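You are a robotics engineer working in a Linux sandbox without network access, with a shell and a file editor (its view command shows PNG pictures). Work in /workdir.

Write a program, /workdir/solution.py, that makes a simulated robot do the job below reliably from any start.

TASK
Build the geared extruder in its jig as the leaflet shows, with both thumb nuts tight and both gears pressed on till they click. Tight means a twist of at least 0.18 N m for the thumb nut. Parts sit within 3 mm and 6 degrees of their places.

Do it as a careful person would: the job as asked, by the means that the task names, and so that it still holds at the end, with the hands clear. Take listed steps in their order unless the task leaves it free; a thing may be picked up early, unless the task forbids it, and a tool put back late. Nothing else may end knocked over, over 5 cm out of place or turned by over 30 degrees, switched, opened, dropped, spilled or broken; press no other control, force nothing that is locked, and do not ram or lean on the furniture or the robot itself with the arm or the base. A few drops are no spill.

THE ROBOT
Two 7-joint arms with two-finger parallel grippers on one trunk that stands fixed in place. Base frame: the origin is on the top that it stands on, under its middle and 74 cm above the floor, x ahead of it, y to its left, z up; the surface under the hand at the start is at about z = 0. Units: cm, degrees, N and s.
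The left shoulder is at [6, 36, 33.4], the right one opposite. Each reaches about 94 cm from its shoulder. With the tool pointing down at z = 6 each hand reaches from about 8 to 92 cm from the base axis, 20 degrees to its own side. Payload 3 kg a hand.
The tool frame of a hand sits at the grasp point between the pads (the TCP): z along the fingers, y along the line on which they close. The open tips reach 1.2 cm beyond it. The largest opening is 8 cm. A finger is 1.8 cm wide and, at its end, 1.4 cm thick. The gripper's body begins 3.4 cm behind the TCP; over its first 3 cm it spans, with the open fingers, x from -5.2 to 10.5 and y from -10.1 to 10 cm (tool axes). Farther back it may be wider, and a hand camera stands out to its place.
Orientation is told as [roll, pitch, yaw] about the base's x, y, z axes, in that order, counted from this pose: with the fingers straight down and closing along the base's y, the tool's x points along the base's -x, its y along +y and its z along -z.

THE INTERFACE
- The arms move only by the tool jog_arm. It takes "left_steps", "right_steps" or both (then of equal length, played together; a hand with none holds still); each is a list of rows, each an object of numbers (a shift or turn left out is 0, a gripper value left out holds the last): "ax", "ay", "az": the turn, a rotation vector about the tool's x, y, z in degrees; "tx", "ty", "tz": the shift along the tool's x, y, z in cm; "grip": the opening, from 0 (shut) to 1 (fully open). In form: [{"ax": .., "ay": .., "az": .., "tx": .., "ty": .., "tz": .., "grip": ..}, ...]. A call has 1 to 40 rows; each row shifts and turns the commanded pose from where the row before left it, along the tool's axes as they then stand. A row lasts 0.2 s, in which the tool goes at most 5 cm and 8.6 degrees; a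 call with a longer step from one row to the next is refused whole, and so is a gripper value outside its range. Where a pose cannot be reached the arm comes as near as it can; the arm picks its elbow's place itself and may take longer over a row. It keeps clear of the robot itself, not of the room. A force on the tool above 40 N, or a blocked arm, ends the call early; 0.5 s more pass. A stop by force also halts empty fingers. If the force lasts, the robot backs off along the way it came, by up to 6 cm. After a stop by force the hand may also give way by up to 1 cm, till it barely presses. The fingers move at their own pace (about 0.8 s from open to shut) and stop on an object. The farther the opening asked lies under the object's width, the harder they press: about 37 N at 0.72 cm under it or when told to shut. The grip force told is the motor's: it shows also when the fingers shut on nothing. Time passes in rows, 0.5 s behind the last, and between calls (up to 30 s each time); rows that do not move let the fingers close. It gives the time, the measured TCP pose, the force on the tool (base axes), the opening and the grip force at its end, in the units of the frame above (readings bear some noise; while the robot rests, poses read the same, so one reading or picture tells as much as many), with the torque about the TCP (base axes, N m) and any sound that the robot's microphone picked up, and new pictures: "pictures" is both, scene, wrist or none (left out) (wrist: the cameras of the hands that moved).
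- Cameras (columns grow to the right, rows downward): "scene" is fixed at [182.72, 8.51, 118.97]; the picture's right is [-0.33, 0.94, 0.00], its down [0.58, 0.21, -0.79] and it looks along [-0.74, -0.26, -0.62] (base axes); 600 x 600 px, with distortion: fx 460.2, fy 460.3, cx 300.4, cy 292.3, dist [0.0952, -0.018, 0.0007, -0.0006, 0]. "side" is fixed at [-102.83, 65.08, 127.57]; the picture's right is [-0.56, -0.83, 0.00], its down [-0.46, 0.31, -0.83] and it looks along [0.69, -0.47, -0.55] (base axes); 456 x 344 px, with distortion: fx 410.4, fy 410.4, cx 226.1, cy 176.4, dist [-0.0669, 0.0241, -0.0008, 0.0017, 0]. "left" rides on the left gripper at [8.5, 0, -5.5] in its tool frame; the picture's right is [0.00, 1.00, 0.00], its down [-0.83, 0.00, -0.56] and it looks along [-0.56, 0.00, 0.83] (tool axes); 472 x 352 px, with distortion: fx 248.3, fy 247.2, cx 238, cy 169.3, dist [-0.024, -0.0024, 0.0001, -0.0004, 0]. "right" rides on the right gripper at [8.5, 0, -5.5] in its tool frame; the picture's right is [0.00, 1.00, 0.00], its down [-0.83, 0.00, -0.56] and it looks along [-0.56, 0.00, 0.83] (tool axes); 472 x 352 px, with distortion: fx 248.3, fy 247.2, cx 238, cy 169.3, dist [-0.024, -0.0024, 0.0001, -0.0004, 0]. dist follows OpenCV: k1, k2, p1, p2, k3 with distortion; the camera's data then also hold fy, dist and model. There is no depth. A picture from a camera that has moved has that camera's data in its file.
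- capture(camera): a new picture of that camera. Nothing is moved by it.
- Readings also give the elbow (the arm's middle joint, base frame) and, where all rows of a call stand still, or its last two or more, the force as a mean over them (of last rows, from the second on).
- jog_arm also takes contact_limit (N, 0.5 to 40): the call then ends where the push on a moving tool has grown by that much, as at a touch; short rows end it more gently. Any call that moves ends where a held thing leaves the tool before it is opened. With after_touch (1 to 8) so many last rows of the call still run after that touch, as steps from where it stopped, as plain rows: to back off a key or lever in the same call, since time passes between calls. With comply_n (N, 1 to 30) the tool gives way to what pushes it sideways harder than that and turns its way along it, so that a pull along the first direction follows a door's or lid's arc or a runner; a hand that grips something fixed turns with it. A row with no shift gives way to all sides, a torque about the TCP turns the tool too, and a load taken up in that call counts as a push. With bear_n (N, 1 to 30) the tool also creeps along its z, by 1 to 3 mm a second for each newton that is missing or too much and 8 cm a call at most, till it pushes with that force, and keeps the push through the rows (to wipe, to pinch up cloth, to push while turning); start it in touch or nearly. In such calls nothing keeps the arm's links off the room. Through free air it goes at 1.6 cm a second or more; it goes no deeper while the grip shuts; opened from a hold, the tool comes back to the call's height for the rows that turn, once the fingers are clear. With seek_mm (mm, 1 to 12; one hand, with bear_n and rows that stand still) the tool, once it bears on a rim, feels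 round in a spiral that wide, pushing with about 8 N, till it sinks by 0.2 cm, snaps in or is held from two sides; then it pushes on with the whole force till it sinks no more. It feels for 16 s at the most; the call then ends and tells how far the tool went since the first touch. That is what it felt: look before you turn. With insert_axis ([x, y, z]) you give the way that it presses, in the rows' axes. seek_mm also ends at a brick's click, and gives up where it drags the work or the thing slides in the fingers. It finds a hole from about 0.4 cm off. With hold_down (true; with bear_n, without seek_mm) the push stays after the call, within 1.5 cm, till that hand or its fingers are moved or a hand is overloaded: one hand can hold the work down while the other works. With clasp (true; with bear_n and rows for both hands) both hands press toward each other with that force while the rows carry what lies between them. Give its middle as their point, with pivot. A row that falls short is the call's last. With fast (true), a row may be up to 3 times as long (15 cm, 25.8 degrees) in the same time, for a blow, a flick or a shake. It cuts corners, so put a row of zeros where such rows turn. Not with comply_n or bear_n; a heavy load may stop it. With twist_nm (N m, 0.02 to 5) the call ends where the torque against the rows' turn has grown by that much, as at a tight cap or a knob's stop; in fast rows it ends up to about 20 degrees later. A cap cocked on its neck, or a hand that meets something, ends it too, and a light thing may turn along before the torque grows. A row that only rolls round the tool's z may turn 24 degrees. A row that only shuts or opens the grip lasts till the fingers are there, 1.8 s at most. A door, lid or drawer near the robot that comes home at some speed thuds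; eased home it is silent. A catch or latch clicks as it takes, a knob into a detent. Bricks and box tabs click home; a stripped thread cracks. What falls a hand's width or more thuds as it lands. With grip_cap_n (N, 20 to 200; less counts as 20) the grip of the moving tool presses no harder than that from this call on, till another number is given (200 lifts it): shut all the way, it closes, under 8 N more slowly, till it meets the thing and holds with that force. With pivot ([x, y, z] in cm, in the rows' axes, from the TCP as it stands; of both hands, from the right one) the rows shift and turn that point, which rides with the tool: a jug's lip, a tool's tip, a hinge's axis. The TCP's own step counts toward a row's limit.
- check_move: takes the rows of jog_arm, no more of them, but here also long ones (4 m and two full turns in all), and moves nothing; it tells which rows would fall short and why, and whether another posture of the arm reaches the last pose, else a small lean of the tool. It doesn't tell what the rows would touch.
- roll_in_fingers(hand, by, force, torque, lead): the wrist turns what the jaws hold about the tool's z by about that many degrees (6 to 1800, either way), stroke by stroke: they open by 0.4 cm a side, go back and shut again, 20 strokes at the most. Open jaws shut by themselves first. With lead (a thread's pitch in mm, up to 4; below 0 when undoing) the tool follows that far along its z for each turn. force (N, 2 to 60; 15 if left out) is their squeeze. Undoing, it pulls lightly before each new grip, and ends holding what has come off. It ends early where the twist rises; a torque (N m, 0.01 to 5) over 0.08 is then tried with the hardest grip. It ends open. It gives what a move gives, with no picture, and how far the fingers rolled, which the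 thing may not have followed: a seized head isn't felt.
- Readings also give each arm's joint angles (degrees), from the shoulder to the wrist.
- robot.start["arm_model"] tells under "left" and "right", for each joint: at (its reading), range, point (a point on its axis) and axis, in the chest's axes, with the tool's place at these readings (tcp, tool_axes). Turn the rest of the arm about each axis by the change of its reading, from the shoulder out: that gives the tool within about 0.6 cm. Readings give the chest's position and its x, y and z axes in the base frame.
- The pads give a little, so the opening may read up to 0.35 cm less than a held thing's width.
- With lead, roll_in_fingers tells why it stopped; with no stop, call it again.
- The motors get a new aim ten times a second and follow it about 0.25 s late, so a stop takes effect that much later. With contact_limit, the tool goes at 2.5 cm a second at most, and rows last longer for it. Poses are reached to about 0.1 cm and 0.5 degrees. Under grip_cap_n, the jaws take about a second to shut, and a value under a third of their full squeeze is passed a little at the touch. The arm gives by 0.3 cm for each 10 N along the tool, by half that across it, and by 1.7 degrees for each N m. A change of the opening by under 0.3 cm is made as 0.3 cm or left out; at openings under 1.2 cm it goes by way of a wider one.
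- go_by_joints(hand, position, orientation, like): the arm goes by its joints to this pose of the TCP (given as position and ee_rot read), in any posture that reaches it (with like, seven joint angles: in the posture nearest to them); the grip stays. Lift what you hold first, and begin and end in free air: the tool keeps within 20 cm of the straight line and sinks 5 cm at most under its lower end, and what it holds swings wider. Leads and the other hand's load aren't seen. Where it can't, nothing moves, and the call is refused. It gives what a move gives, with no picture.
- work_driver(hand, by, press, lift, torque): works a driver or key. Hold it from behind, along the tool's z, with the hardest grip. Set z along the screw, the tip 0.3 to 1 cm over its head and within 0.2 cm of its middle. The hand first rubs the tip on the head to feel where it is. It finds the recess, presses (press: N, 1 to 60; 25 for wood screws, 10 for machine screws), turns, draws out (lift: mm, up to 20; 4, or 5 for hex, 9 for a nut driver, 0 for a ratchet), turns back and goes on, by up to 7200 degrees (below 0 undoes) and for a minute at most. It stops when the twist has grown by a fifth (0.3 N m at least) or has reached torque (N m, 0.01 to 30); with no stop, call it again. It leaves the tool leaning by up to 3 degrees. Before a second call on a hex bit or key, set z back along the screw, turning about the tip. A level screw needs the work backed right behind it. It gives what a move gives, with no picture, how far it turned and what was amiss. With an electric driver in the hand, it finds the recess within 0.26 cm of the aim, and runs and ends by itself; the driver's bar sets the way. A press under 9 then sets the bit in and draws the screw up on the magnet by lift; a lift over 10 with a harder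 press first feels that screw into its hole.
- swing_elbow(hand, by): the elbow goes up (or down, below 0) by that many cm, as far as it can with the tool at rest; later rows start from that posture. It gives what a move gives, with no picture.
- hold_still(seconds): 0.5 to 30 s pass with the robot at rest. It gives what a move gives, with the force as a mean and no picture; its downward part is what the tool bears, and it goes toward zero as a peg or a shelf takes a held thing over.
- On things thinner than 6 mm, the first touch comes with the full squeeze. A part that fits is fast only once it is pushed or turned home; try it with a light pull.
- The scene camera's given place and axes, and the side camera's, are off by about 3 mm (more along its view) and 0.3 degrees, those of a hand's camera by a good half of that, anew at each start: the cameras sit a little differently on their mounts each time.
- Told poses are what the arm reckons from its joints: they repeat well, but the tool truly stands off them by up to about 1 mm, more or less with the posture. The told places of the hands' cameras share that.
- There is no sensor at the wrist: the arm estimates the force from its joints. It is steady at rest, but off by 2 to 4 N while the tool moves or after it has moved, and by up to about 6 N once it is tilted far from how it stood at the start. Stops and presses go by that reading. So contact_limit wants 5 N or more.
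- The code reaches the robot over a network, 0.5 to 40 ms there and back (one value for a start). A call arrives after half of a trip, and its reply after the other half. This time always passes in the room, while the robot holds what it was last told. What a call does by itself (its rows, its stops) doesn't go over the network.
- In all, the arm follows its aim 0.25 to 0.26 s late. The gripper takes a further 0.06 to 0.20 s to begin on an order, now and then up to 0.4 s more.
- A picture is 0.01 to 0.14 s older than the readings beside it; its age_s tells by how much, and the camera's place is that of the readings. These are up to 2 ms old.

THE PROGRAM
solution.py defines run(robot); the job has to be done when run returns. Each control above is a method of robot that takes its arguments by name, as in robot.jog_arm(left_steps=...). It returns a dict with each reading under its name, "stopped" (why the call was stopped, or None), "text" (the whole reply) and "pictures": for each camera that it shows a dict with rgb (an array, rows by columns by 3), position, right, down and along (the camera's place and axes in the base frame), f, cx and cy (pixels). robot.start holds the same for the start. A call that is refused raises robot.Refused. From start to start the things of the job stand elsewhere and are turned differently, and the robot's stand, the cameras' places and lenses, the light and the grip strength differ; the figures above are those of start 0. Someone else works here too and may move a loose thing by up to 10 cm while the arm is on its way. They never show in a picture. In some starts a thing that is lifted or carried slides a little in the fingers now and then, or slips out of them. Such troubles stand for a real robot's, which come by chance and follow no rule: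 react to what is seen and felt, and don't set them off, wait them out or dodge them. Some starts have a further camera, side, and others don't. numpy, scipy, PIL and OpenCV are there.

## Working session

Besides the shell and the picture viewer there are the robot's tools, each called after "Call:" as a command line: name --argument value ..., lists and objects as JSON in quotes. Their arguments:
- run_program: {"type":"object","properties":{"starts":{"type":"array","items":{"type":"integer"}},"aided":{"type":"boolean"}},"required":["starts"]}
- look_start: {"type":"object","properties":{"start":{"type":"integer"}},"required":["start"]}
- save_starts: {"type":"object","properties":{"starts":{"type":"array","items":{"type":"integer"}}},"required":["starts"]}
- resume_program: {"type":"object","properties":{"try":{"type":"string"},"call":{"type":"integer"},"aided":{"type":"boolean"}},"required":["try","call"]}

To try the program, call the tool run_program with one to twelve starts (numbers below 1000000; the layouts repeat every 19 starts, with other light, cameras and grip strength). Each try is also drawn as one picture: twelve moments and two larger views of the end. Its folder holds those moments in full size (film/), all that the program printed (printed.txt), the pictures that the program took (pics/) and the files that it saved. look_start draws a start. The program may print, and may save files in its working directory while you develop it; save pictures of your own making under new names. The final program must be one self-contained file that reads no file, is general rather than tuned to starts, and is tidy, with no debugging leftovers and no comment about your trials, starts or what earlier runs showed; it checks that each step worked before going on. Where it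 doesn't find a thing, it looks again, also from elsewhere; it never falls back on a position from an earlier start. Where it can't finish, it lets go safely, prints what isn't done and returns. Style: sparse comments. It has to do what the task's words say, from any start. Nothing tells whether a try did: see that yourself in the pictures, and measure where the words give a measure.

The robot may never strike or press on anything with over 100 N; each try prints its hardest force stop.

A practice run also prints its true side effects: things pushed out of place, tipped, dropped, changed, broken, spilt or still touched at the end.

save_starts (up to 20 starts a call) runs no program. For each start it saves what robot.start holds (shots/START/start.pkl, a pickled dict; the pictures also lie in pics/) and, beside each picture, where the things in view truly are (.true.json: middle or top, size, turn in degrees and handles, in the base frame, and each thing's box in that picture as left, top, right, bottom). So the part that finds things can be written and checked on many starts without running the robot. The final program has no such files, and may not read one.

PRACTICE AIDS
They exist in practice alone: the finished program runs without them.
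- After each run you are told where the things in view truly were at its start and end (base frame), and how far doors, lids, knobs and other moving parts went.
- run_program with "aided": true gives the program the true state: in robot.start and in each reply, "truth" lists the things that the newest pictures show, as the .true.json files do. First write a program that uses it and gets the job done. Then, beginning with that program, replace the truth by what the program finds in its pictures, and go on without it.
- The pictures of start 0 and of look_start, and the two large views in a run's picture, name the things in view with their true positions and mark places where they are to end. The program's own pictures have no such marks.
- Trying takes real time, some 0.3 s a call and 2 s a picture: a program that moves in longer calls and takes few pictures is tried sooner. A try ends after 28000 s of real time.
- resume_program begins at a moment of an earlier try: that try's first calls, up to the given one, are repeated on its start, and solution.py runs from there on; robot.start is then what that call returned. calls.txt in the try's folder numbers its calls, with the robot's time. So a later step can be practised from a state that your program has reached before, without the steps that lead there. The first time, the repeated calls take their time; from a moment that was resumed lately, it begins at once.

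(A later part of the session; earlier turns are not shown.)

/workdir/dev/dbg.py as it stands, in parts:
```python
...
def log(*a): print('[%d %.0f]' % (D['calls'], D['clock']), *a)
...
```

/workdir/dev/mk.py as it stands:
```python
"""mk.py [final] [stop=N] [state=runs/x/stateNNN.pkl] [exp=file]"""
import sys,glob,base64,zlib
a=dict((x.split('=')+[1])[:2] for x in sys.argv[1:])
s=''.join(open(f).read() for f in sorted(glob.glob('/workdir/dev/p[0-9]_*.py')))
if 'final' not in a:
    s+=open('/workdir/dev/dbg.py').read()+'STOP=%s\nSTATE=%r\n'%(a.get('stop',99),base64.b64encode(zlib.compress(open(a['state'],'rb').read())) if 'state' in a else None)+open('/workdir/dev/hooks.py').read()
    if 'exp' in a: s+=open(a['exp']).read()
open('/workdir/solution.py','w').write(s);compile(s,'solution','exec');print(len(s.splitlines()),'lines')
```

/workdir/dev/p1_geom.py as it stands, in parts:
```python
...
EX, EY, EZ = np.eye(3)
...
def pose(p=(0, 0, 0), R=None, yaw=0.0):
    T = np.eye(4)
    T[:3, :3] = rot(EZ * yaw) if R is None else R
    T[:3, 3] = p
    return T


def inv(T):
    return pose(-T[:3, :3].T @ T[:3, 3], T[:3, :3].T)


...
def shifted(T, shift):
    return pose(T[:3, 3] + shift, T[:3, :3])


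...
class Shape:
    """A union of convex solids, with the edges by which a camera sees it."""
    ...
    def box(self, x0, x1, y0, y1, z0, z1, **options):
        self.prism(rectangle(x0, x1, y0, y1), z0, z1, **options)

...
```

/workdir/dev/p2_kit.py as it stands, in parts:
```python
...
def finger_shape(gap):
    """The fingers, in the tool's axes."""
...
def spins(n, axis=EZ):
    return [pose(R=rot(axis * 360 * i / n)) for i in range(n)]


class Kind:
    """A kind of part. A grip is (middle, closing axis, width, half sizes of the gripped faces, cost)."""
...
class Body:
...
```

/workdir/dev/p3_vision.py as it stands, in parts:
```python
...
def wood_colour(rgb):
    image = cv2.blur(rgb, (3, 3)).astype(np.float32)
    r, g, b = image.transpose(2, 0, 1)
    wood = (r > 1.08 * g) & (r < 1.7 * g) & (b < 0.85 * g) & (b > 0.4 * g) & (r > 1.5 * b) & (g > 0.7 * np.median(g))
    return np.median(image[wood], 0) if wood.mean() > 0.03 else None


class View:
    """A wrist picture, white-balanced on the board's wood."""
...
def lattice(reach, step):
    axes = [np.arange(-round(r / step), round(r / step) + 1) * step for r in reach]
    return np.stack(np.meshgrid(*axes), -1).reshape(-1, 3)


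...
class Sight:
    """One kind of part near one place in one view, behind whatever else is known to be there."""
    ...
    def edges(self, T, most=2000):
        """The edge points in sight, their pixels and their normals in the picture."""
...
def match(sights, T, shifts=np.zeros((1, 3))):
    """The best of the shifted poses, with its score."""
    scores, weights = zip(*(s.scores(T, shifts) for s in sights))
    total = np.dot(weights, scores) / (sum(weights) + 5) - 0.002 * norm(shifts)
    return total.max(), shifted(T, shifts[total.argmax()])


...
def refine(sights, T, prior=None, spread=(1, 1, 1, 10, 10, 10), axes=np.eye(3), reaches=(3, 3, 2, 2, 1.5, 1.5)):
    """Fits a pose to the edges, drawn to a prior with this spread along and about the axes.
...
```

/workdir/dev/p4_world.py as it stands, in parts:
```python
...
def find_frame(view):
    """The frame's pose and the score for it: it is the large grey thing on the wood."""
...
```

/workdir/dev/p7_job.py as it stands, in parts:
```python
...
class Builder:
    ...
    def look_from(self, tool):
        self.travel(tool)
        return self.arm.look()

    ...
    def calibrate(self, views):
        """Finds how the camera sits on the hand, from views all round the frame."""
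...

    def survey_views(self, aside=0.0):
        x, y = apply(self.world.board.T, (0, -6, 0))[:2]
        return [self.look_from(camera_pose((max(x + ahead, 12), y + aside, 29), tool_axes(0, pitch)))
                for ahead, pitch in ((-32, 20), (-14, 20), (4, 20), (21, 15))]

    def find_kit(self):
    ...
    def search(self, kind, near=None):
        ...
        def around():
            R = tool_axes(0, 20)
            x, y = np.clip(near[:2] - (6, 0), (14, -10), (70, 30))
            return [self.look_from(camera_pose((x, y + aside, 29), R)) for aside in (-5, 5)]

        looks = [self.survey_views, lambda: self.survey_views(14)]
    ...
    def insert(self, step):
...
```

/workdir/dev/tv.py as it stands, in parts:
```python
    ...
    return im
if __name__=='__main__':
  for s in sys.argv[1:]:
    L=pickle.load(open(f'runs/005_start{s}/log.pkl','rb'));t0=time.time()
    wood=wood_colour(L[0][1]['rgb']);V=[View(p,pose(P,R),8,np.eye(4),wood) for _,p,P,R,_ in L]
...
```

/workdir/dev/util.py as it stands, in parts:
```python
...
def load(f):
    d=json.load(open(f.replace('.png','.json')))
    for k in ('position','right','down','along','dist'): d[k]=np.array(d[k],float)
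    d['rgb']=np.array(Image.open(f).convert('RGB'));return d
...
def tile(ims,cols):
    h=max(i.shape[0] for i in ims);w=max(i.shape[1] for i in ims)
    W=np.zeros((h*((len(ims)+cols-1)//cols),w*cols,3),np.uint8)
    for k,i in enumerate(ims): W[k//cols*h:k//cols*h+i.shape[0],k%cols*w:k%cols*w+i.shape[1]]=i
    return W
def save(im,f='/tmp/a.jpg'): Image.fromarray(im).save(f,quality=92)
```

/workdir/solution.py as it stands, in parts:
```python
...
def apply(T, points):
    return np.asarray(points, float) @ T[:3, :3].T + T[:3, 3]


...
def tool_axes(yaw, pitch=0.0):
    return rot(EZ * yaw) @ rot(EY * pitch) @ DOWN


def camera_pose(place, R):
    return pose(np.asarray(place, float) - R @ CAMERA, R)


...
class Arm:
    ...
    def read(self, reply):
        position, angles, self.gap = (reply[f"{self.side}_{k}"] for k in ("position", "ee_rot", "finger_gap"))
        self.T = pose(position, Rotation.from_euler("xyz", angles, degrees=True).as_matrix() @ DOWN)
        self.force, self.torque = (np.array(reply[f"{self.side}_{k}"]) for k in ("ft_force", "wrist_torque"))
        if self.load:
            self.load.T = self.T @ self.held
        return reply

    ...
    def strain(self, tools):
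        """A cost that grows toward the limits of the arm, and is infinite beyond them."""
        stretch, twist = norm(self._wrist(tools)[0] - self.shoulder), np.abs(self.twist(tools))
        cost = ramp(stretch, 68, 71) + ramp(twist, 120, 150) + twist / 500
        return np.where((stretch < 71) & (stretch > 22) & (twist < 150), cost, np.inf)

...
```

```bash
cd /workdir; python3 - <<'E'
p='dev/p7_job.py';s=open(p).read()
s=s.replace('''    def survey_views(self, aside=0.0):
        x, y = apply(self.world.board.T, (0, -6, 0))[:2]
        return [self.look_from(camera_pose((max(x + ahead, 12), y + aside, 29), tool_axes(0, pitch)))
                for ahead, pitch in ((-32, 20), (-14, 20), (4, 20), (21, 15))]
''','''    def wide_view(self, x, y):
        """A view from high over this point, or from as near to there as the arm gets."""
        options = list(product(range(-20, 21), (20, 10, 0)))
        tools = np.array([camera_pose((x + ahead, y, 29), tool_axes(0, pitch)) for ahead, pitch in options])
        costs = self.arm.strain(tools) + [abs(ahead) + 0.25 * (20 - pitch) for ahead, pitch in options]
        return self.look_from(tools[costs.argmin()])

    def survey_views(self, aside=0.0):
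        x, y, _ = apply(self.world.board.T, (0, -6, 0))
        return [self.wide_view(x + ahead, y + aside) for ahead in (-32, -14, 4, 21)]
''')
s=s.replace('''            R = tool_axes(0, 20)
            x, y = np.clip(near[:2] - (6, 0), (14, -10), (70, 30))
            return [self.look_from(camera_pose((x, y + aside, 29), R)) for aside in (-5, 5)]
''','''            return [self.wide_view(max(near[0] - 6, 14), max(near[1], -6) + aside) for aside in (-5, 5)]
''')
open(p,'w').write(s)
E
python3 dev/mk.py stop=8
```

```text
1504 lines
```

Call:
run_program --starts '[0]' --aided true

```text
start 0: the program ran to its end; ended at 375 s after 152 calls; force stops 0; side effects: ex motor is still touched; picture: runs/008_start0/film.png
truly, at the start (base frame, cm): extruder motor middle [72.5, 13.0, 4.0], turned -129.0 degrees; sealed bearing middle [75.7, -3.0, 2.0], turned 180.0 degrees; drive shaft middle [64.2, -3.0, 3.4], turned 180.0 degrees; idler arm middle [73.0, -14.5, 1.8], turned 103.0 degrees; sealed bearing middle [70.2, -3.0, 2.0], turned 180.0 degrees; idler spring middle [77.8, 6.7, 1.4], turned -98.0 degrees; filament guide middle [38.6, -1.7, 1.8], turned -112.0 degrees; cover plate middle [47.7, -9.0, 2.1], turned -180.0 degrees; thumb nut middle [14.9, 1.4, 1.6], turned 125.0 degrees; thumb nut middle [22.8, -0.8, 1.6], turned 141.0 degrees; small gear middle [15.5, -12.4, 1.9], turned 83.0 degrees; large gear middle [29.5, -10.7, 1.9], turned -111.0 degrees; extruder leaflet middle [47.5, -30.2, 13.3], turned 180.0 degrees; extruder frame middle [47.7, 6.0, 3.6], turned -180.0 degrees; extruder kit board middle [47.7, -1.5, 1.0], turned -180.0 degrees
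truly, at the end (base frame, cm): extruder motor middle [51.2, 6.1, 5.0], turned -90.0 degrees; sealed bearing middle [75.7, -3.0, 2.0], turned -180.0 degrees; drive shaft middle [46.2, 6.1, 5.5], turned -105.0 degrees; idler arm middle [58.8, -2.1, 1.8], turned 120.0 degrees; sealed bearing middle [46.2, 6.1, 3.4], turned -116.0 degrees; filament guide middle [38.6, -1.7, 1.8], turned -112.0 degrees; cover plate middle [47.7, -9.0, 2.1], turned -180.0 degrees; thumb nut middle [14.9, 1.4, 1.6], turned 125.0 degrees; thumb nut middle [22.8, -0.8, 1.6], turned 141.0 degrees; large gear middle [29.5, -10.7, 1.9], turned -111.0 degrees; extruder kit board middle [47.7, -1.5, 1.0], turned -180.0 degrees; extruder frame middle [47.6, 6.1, 3.6], turned -180.0 degrees; extruder leaflet middle [47.5, -30.2, 13.3], turned 180.0 degrees; white network lead middle [93.0, 6.0, 0.3]; blue network lead middle [93.0, 12.8, 0.3]
 yaw -105.0 tilt 0 err [ 0.02 -0.14 -0.12]
[112 284] === STEP 3 idler arm real 401
[112 284] plan 3.37 right gap 2.8 yaw 11 lean 13 direct
[126 320] examine idler arm 0.70 [ 70.2  -15.19   0.65] yaw -76.8 tilt 0.0 | true [72.9, -14.5, 1.8] yaw 103.0 tilt 0 err [ 0.09 -0.05 -0.15]
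[126 320] plan 4.60 right gap 2.5 yaw 103 lean 15 tips [0.04 5.85 1.01] via [56.29 -3.54  0.68] yaw -60.0 tilt 0.0
[128 329] track idler arm 0.67 moved [-0.06  0.01  0.  ] -0.2
[134 337]     jog_ {'contact_limit': 6.0} STOP:ommanded pose now lies on the row's line, as far along as the tool got  p [75.78, -13.52, 3.0] F [0.1, 0.4, 0.9] Tz 0.02 gap 2.51 
[137 341] load gap 1.02 score 0.67 change [-0.08  0.07 -0.15] [ 0.01  0.16 -0.01] | true [72.9, -14.6, 4.8] yaw 103.0 tilt 0 err [-0.02  0.04 -0.08]
[140 350]     jog_ {'contact_limit': 6.0} STOP:ommanded pose now lies on the row's line, as far along as the tool got  p [61.34, -0.32, 2.98] F [0.5, 1.8, 1.8] Tz 0.08 gap 1.02 
[143 355] plan 1.00 right gap 2.8 yaw 30 lean 0 direct
[147 361] examine idler arm 0.71 [56.38 -3.53  0.66] yaw -60.0 tilt 0.0 | true [58.8, -2.1, 1.8] yaw 120.0 tilt 0 err [ 0.06 -0.01 -0.14]
[147 361] plan 1.00 right gap 2.8 yaw 30 lean 0 direct
[149 367] track idler arm 0.66 moved [0.08 0.04 0.  ] -0.2
[152 375]     jog_ {'contact_limit': 6.0} STOP:ommanded pose now lies on the row's line, as far along as the tool got  p [56.22, -3.71, 2.59] F [1.8, -0.3, 1.7] Tz -0.02 gap 2.85 
Traceback (most recent call last):
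  File "solution.py", line 1501, in run
    try: _run(Spy(robot))
         ~~~~^^^^^^^^^^^^
  File "solution.py", line 1401, in run
    builder.build(step)
    ~~~~~~~~~~~~~^^^^^^
  File "solution.py", line 1448, in <lambda>
    setattr(cls, name, lambda *a, **k: f(orig, *a, **k))
                                       ~^^^^^^^^^^^^^^^
  File "solution.py", line 1493, in _
    keep(b); log('=== STEP', len(b.built), step.kind.name, 'real %.0f' % (time.time() - D['t0'])); return orig(b, step)
                                                                                                          ~~~~^^^^^^^^^
  File "solution.py", line 1384, in build
    if plan.arm is not self.arm or not self.take(part, plan, grasp):
                                       ~~~~~~~~~^^^^^^^^^^^^^^^^^^^
  File "solution.py", line 1313, in take
    raise Mishap(f"the fingers met something beside the {part.kind.name}")
<run_path>.Mishap: the fingers met something beside the idler arm
[152 375] END real 485 cpu 79 built 3
```

```bash
cd /workdir; cut -c1-260 runs/008_start0/printed.txt | sed 's/STOP:ommanded pose now lies on the row.s line, as far along as the tool got/TOUCH/' | head -70; ls runs/008_start0
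```

```text
[21 40] spot cover plate 0.39 [47.87 -9.25  1.69] yaw 0.3 tilt 0.0
[21 40] spot large gear 0.68 [ 29.66 -10.92   0.8 ] yaw 0.0 tilt 0.0
[21 40] spot idler arm 0.72 [ 70.1  -15.06   1.45] yaw -80.0 tilt 7.0
[21 40] spot filament guide 0.65 [39.29 -2.    0.87] yaw 75.0 tilt 7.0
[21 40] spot bearing 0.74 [70.28 -3.12  1.48] yaw 0.3 tilt 0.0
[21 40] spot bearing 0.69 [75.78 -3.09  1.48] yaw 0.3 tilt 0.0
[21 40] spot drive shaft 0.49 [64.28 -3.09  0.86] yaw 0.3 tilt 0.0
[21 40] spot small gear 0.73 [ 15.6  -12.46   0.81] yaw 16.4 tilt 7.0
[21 40] spot spring 0.67 [77.58  6.48  1.46] yaw 72.1 tilt 15.2
[21 40] spot thumb nut 0.84 [22.95 -1.11  0.81] yaw 0.4 tilt 9.9
[21 40] spot thumb nut 0.81 [15.05  1.36  0.82] yaw -35.0 tilt 14.0
[21 40] spot motor 0.64 [72.42 12.99  0.65] yaw 53.0 tilt 0.0
[21 40] === STEP 0 motor real 45
[21 40] plan 0.21 left gap 5.6 yaw -37 lean 0 direct
[25 65] examine motor 0.55 [72.54 12.87  0.69] yaw 52.6 tilt 0.0 | true [72.5, 13.0, 4.0] yaw -129.0 tilt 0 err [ 0.04 -0.13 -0.13]
[25 65] plan 0.21 left gap 5.6 yaw -37 lean 0 direct
[27 72] track motor 0.54 moved [ 0.06 -0.   -0.  ] -0.3
[35 86] load gap 4.19 score 0.45 change [-0.    0.01 -0.  ] [-0.   -0.04  0.01] | true [72.3, 12.9, 7.0] yaw -128.0 tilt 0 err [ 0.19 -0.03 -0.16]
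[37 95] load gap 4.19 score 0.47 change [-0.08 -0.01 -0.22] [  0.02 -10.63  -0.1 ] | true [50.7, 5.9, 7.8] yaw -90.0 tilt 0 err [0.34 0.05 0.06]
[37 95] track frame 0.63 moved [-0.   -0.02 -0.  ] 0.1
[42 106]     jog_ {'contact_limit': 6.0} TOUCH  p [50.8, 5.89, 6.0] F [-1.0, 0.5, -0.9] Tz 0.26 gap 4.19 
[43 124]     jog_ {'bear_n': 8, 'seek_mm': 3}  {'the left tool went since the first touch': [0.17, 0.1, -0.08]} p [51.01, 6.0, 5.89] F [-0.7, -1.0, -2.0] Tz 0.03 gap 4.19 
[44 140]     jog_ {'bear_n': 8, 'seek_mm': 3}  {'the left tool went since the first touch': [0.22, 0.06, -0.17]} p [51.27, 6.01, 5.69] F [2.9, 2.0, 4.9] Tz 0.1 gap 4.19 
[45 148]     jog_ {'bear_n': 8, 'seek_mm': 3} STOP: or is held from two sides; the commanded pose is now the measured one {'the left tool went since the first touch': [-0.31, 0.11, 0.08]} p [50.98, 6.12, 5.75] F [1.3, -0.9, -2.9] Tz 0.15 gap 4.19 
[45 148] inserted 1.4681778287680656 at [0.09 0.25 1.47] yaw -0.2 tilt 0.5
[52 159] track frame 0.60 moved [-0.05  0.03 -0.  ] 0.1
[52 159] examine motor 0.48 [49.81  6.    2.52] yaw 7.8 tilt 39.3 | true [51.5, 6.0, 4.9] yaw -90.0 tilt 49 err [ 0.31 -0.1   0.08]
[52 159] === STEP 1 bearing real 255
[52 159] plan 0.47 left gap 3.8 yaw -75 lean 0 direct
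[56 170] examine bearing 0.78 [70.19 -3.08  1.58] yaw 12.0 tilt 0.0 | true [70.2, -3.0, 2.0] yaw -180.0 tilt 0 err [-0.01 -0.08 -0.02]
[56 170] plan 0.40 left gap 3.8 yaw -63 lean 0 direct
[58 178] track bearing 0.77 moved [0.01 0.02 0.  ] 0.0
[67 191] load gap 2.26 score 0.75 change [ 0.03 -0.1   0.  ] [-0.   -0.03 -0.  ] | true [70.0, -3.1, 5.0] yaw -180.0 tilt 0 err [ 0.05 -0.02 -0.08]
[69 198] load gap 2.26 score 0.74 change [ 0.16 -0.02  0.02] [-0.   -0.51 -0.  ] | true [46.3, 6.0, 5.2] yaw -116.0 tilt 0 err [-0.03 -0.15 -0.04]
[69 198] track frame 0.54 moved [-0.04  0.05 -0.  ] 0.0
[74 208]     jog_ {'contact_limit': 6.0} TOUCH  p [46.54, 5.97, 4.84] F [0.3, -0.4, 1.9] Tz 0.21 gap 2.26 
[74 208] inserted 0.2942754780612926 at [ 0.04 -0.05  0.29] yaw 0.2 tilt 0.1
[81 219] track frame 0.59 moved [ 0.02 -0.02 -0.  ] 0.1
[81 219] examine bearing 0.82 [46.41  5.85  3.21] yaw 5.0 tilt 0.0 | true [46.4, 6.0, 3.6] yaw -115.0 tilt 1 err [ 0.01 -0.15  0.01]
[81 219] === STEP 2 drive shaft real 317
[81 219] plan 0.17 left gap 2.2 yaw -75 lean 0 direct
[85 229] examine drive shaft 0.72 [64.19 -3.09  0.88] yaw 0.0 tilt 0.0 | true [64.2, -3.0, 3.4] yaw -180.0 tilt 0 err [-0.01 -0.09 -0.12]
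[85 229] plan 0.17 left gap 2.2 yaw -75 lean 0 direct
[87 236] track drive shaft 0.73 moved [ 0. -0.  0.] 0.0
[97 250] load gap 0.74 score 0.52 change [ 0.12 -0.04  0.05] [ 0.01 -1.89  0.  ] | true [64.1, -2.9, 6.3] yaw -180.0 tilt 0 err [ 0.12 -0.11 -0.02]
[99 255] load gap 0.74 score 0.62 change [ 0.28 -0.05  0.03] [0.01 1.21 0.  ] | true [46.1, 6.0, 7.7] yaw -105.0 tilt 2 err [-0.04 -0.14 -0.03]
[99 255] track frame 0.59 moved [-0.02  0.02 -0.  ] -0.0
[104 265]     jog_ {'contact_limit': 6.0} TOUCH  p [46.61, 6.0, 7.2] F [-0.6, 0.1, 2.0] Tz 0.35 gap 0.74 
[105 273]     jog_ {'bear_n': 8, 'seek_mm': 3} STOP: or is held from two sides; the commanded pose is now the measured one {'the left tool went since the first touch': [-0.45, 0.22, -0.19]} p [46.2, 6.22, 6.99] F [-1.0, -0.5, 1.4] Tz 0.19 gap 0.74 
[105 273] inserted 0.15286712657553014 at [-0.41  0.17  0.15] yaw -0.4 tilt 1.2
[112 284] track frame 0.59 moved [-0.01  0.03 -0.  ] -0.1
[112 284] examine drive shaft 0.51 [46.22  5.96  2.98] yaw -11.7 tilt 0.0 | true [46.2, 6.1, 5.5] yaw -105.0 tilt 0 err [ 0.02 -0.14 -0.12]
[112 284] === STEP 3 idler arm real 401
[112 284] plan 3.37 right gap 2.8 yaw 11 lean 13 direct
[126 320] examine idler arm 0.70 [ 70.2  -15.19   0.65] yaw -76.8 tilt 0.0 | true [72.9, -14.5, 1.8] yaw 103.0 tilt 0 err [ 0.09 -0.05 -0.15]
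[126 320] plan 4.60 right gap 2.5 yaw 103 lean 15 tips [0.04 5.85 1.01] via [56.29 -3.54  0.68] yaw -60.0 tilt 0.0
[128 329] track idler arm 0.67 moved [-0.06  0.01  0.  ] -0.2
[134 337]     jog_ {'contact_limit': 6.0} TOUCH  p [75.78, -13.52, 3.0] F [0.1, 0.4, 0.9] Tz 0.02 gap 2.51 
[137 341] load gap 1.02 score 0.67 change [-0.08  0.07 -0.15] [ 0.01  0.16 -0.01] | true [72.9, -14.6, 4.8] yaw 103.0 tilt 0 err [-0.02  0.04 -0.08]
[140 350]     jog_ {'contact_limit': 6.0} TOUCH  p [61.34, -0.32, 2.98] F [0.5, 1.8, 1.8] Tz 0.08 gap 1.02 
[143 355] plan 1.00 right gap 2.8 yaw 30 lean 0 direct
[147 361] examine idler arm 0.71 [56.38 -3.53  0.66] yaw -60.0 tilt 0.0 | true [58.8, -2.1, 1.8] yaw 120.0 tilt 0 err [ 0.06 -0.01 -0.14]
[147 361] plan 1.00 right gap 2.8 yaw 30 lean 0 direct
[149 367] track idler arm 0.66 moved [0.08 0.04 0.  ] -0.2
[152 375]     jog_ {'contact_limit': 6.0} TOUCH  p [56.22, -3.71, 2.59] F [1.8, -0.3, 1.7] Tz -0.02 gap 2.85 
Traceback (most recent call last):
  File "solution.py", line 1501, in run
    try: _run(Spy(robot))
         ~~~~^^^^^^^^^^^^
  File "solution.py", line 1401, in run
calls.txt
d025_ex.jpg
d027_tr.jpg
d035_ld.jpg
d037_ld.jpg
d037_tr.jpg
d052_ex.jpg
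d052_tr.jpg
d056_ex.jpg
d058_tr.jpg
d067_ld.jpg
d069_ld.jpg
d069_tr.jpg
d081_ex.jpg
d081_tr.jpg
d085_ex.jpg
d087_tr.jpg
d097_ld.jpg
d099_ld.jpg
d099_tr.jpg
d112_ex.jpg
d112_tr.jpg
d126_ex.jpg
d128_tr.jpg
d137_ld.jpg
d147_ex.jpg
d149_tr.jpg
film
film.png
pics
printed.txt
solution.py
state021.pkl
state035.pkl
state052.pkl
state067.pkl
state081.pkl
state097.pkl
state112.pkl
```

```bash
cd /workdir; cat > dev/m.py <<'E'
"""m.py dir cols [scale] patterns... -> /tmp/a.jpg"""
import sys,glob;sys.path.insert(0,'/workdir/dev')
from util import *
d=glob.glob('/workdir/runs/'+sys.argv[1]+'*')[0] if '_' not in sys.argv[1] else '/workdir/runs/'+sys.argv[1];cols=int(sys.argv[2]);sc=float(sys.argv[3]);ims=[]
for p in sys.argv[4:]:
    for f in sorted(glob.glob(d+'/'+p+'*[gG]')):
        im=np.array(Image.open(f).convert('RGB'));h=im.shape[0]
        for part in ([im[:,i:i+h].copy() for i in range(0,im.shape[1],h)] if f.endswith('jpg') else [im]):
            part=cv2.resize(part,None,fx=sc,fy=sc,interpolation=cv2.INTER_AREA);cv2.putText(part,f.split('/')[-1][:-4],(3,14),0,.5,(255,255,255),1);ims.append(part)
save(tile(ims,cols))
E
python3 dev/m.py 008 3 0.9 d035 d037_ld d067 d069_ld d097 d099_ld
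```

```text
(no output)
```

View /tmp/a.jpg

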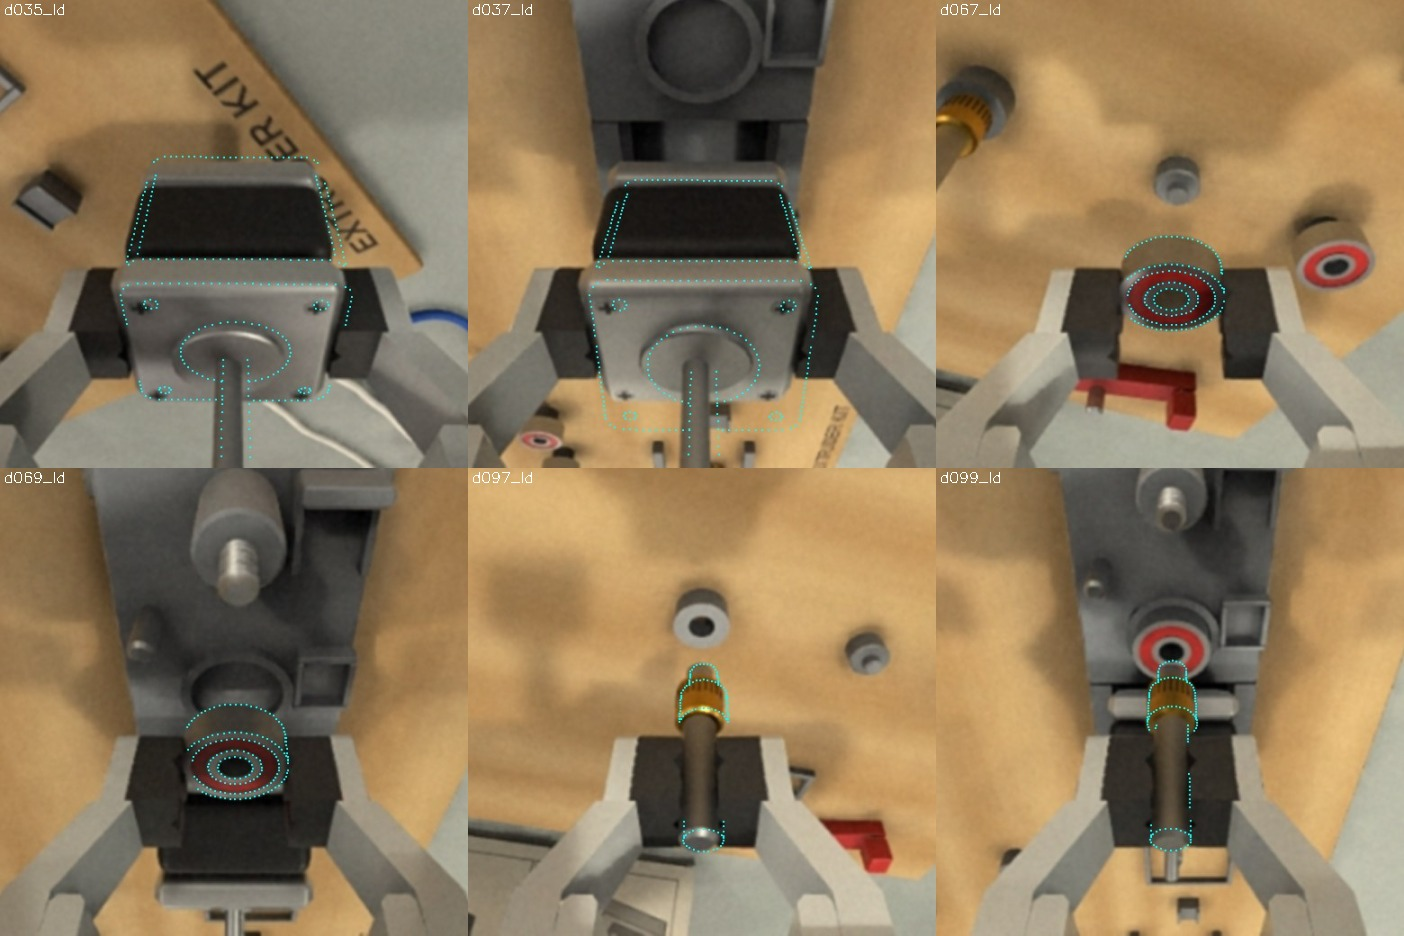

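```bash
cd /workdir; ls runs/008_start0/pics | grep png | tr '\n' ' '; python3 - <<'E'
import sys;sys.path.insert(0,'dev')
from util import *
ims=[]
for f,(x0,x1,y0,y1) in (('017_left',(70,170,220,320)),('017_left',(300,400,220,320)),('067_left',(180,290,215,325))):
    d=load(f'runs/008_start0/pics/{f}.png');im=(255*(d['rgb'][y0:y1,x0:x1]/255)**.55).astype(np.uint8)
    ims.append(cv2.resize(im,(500,500),interpolation=cv2.INTER_CUBIC))
save(tile(ims,3))
E
```

```text
000_left.png 000_right.png 000_scene.png 000_side.png 006_left.png 009_left.png 011_left.png 014_left.png 016_left.png 019_left.png 021_left.png 024_left.png 026_left.png 029_left.png 031_left.png 034_left.png 044_left.png 047_left.png 064_left.png 067_left.png 069_left.png 072_left.png 074_left.png 084_left.png 087_left.png 098_left.png 101_left.png 103_left.png 106_left.png 108_left.png 119_left.png 121_left.png 134_left.png 136_left.png 141_right.png 143_right.png 146_right.png 148_right.png 150_right.png 152_right.png 155_right.png 164_right.png 173_right.png 175_right.png 178_right.png Traceback (most recent call last):
  File "<stdin>", line 5, in <module>
  File "/workdir/dev/util.py", line 4, in load
    d=json.load(open(f.replace('.png','.json')))
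                ~~~~^^^^^^^^^^^^^^^^^^^^^^^^^^^
FileNotFoundError: [Errno 2] No such file or directory: 'runs/008_start0/pics/017_left.json'
```

View /tmp/a.jpg

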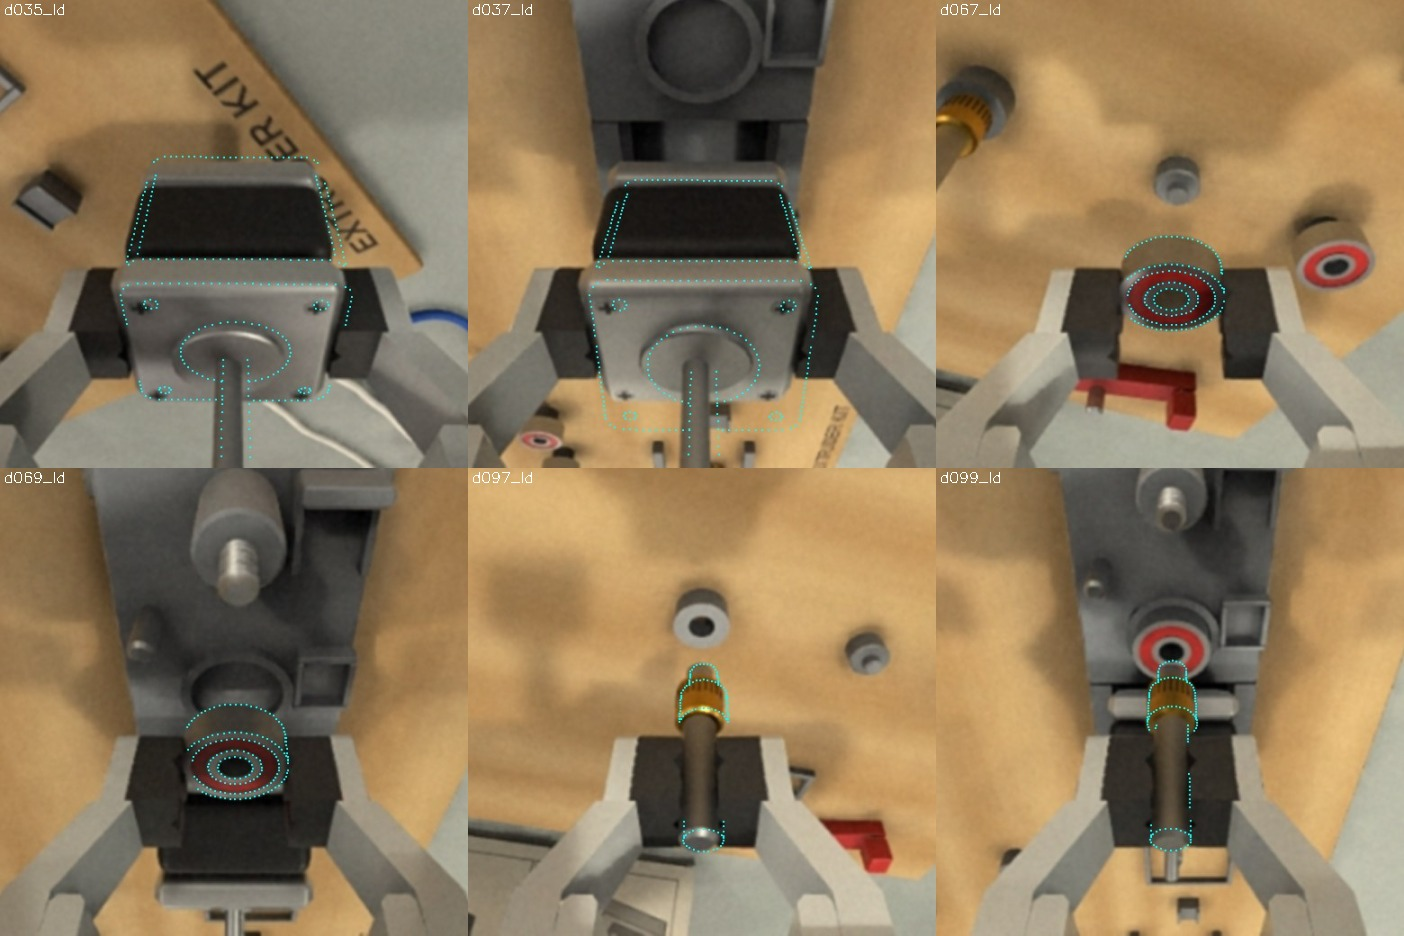

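```bash
cd /workdir; cat > /tmp/tf.py <<'E'
exec(open('/workdir/dev/tv.py').read().split("if __name__")[0])
def pads(y0=0.15,y1=1.1,z0=-0.6,z1=1.2,h=.88):
    s=Shape(0.08)
    for turn in spins(2): s.box(-h,h,4+y0,4+y1,z0,z1,at=turn)
    return Kind('pads',s,None)
S=[]
for s in (3,4,5,7,8,9,11,13,15,16):
    L=pickle.load(open(f'runs/005_start{s}/log.pkl','rb'))
    wood=wood_colour(L[0][1]['rgb']);V=[View(p,pose(P,R),8,np.eye(4),wood) for _,p,P,R,_ in L]
    sc,T=find_frame(V[0]);T2,m=calibrate(V[5:]+V[:1],T,np.eye(4))
    _,p,P,R,_=L[5];v=View(dict(p,rgb=np.mean([l[1]['rgb'] for l in L[5:]+L[:1]],0)),pose(P,R),8,m,wood)
    v.fingers=Body(None,shifted(v.tool,EZ*100),finger_shape(8));S.append(v)
def ev(par,show=False):
    k=pads(*par);out=[];ims=[]
    for v in S:
        sg=Sight(v,k,v.tool[:3,3],[]);sg.blocked[:]=1e3
        T=match([sg],v.tool,lattice((.4,.4,0),.04)@v.tool[:3,:3].T)[1]
        T=refine([sg],T,v.tool,(.1,.1,.05,.01,.01,.01),v.tool[:3,:3])
        out.append(np.r_[match([sg],T)[0],(inv(v.tool)@T)[:3,3]])
        if show:
            im=cv2.resize((255*(v.image.clip(0,255)/255)**.6).astype(np.uint8),None,fx=4,fy=4,interpolation=cv2.INTER_CUBIC)
            for p in sg.edges(T)[1]:
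                x,y=np.rint((p+.5)*4-.5).astype(int);im[y:y+2,x:x+2]=(0,255,255)
            ims.append(im[900:1280,300:1600])
    if show: print(np.round(out,2));save(tile(ims[1:3],1))
    return np.mean(out,0)
par=np.array([.15,1.1,-.6,1.2,.88]);best=ev(par)[0]
for st in (.08,.04,.02):
  for it in range(2):
    for i in (0,1,2,4):
        for d in (st,-st):
            q=par.copy();q[i]+=d;e=ev(q)[0]
            if e>best: best,par=e,q
print(par,ev(par,True))
E
python3 /tmp/tf.py
```

```text
[[ 0.31 -0.07 -0.2  -0.02]
 [ 0.34  0.1  -0.23  0.03]
 [ 0.31  0.09 -0.2   0.01]
 [ 0.3  -0.06 -0.12 -0.02]
 [ 0.3   0.14 -0.21  0.03]
 [ 0.31 -0.04 -0.14  0.01]
 [ 0.29 -0.04  0.17 -0.02]
 [ 0.32 -0.08 -0.25 -0.01]
 [ 0.33  0.04  0.25  0.  ]
 [ 0.31  0.03 -0.11  0.  ]]
[ 0.27  1.16 -0.5   1.2   0.88] [ 0.31322359  0.01038316 -0.1053777   0.0009464 ]
```

View /tmp/a.jpg

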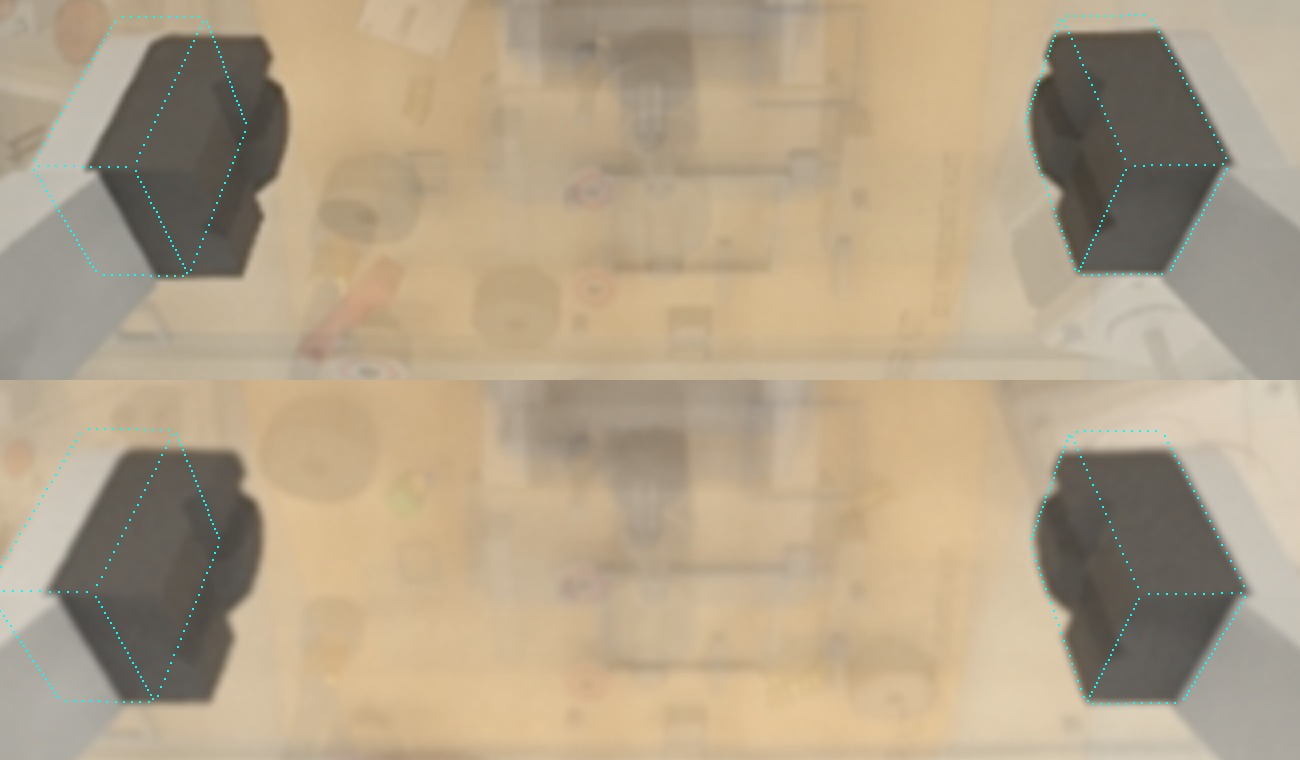

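```bash
cd /workdir; sed -i 's/par=np.array(\[.15,1.1,-.6,1.2,.88\])/par=np.array([.03,.92,-.53,.95,.88])/; s/for i in (0,1,2,4)/for i in (0,1,2,3,4)/; s/for st in (.08,.04,.02)/for st in (.03,.015)/; s/lattice((.4,.4,0),.04)/lattice((.28,.28,0),.04)/' /tmp/tf.py; python3 /tmp/tf.py
```

```text
[[ 0.53 -0.06  0.06 -0.  ]
 [ 0.51  0.13  0.04  0.04]
 [ 0.52  0.13  0.07  0.04]
 [ 0.51 -0.04  0.15 -0.  ]
 [ 0.44  0.22  0.04  0.03]
 [ 0.5   0.01  0.11  0.01]
 [ 0.48  0.04 -0.09  0.02]
 [ 0.52 -0.05  0.03  0.01]
 [ 0.51  0.09  0.01  0.03]
 [ 0.52  0.09  0.16  0.02]]
[-0.015  0.86  -0.545  0.98   0.88 ] [0.50422214 0.05571062 0.05752792 0.01892006]
```

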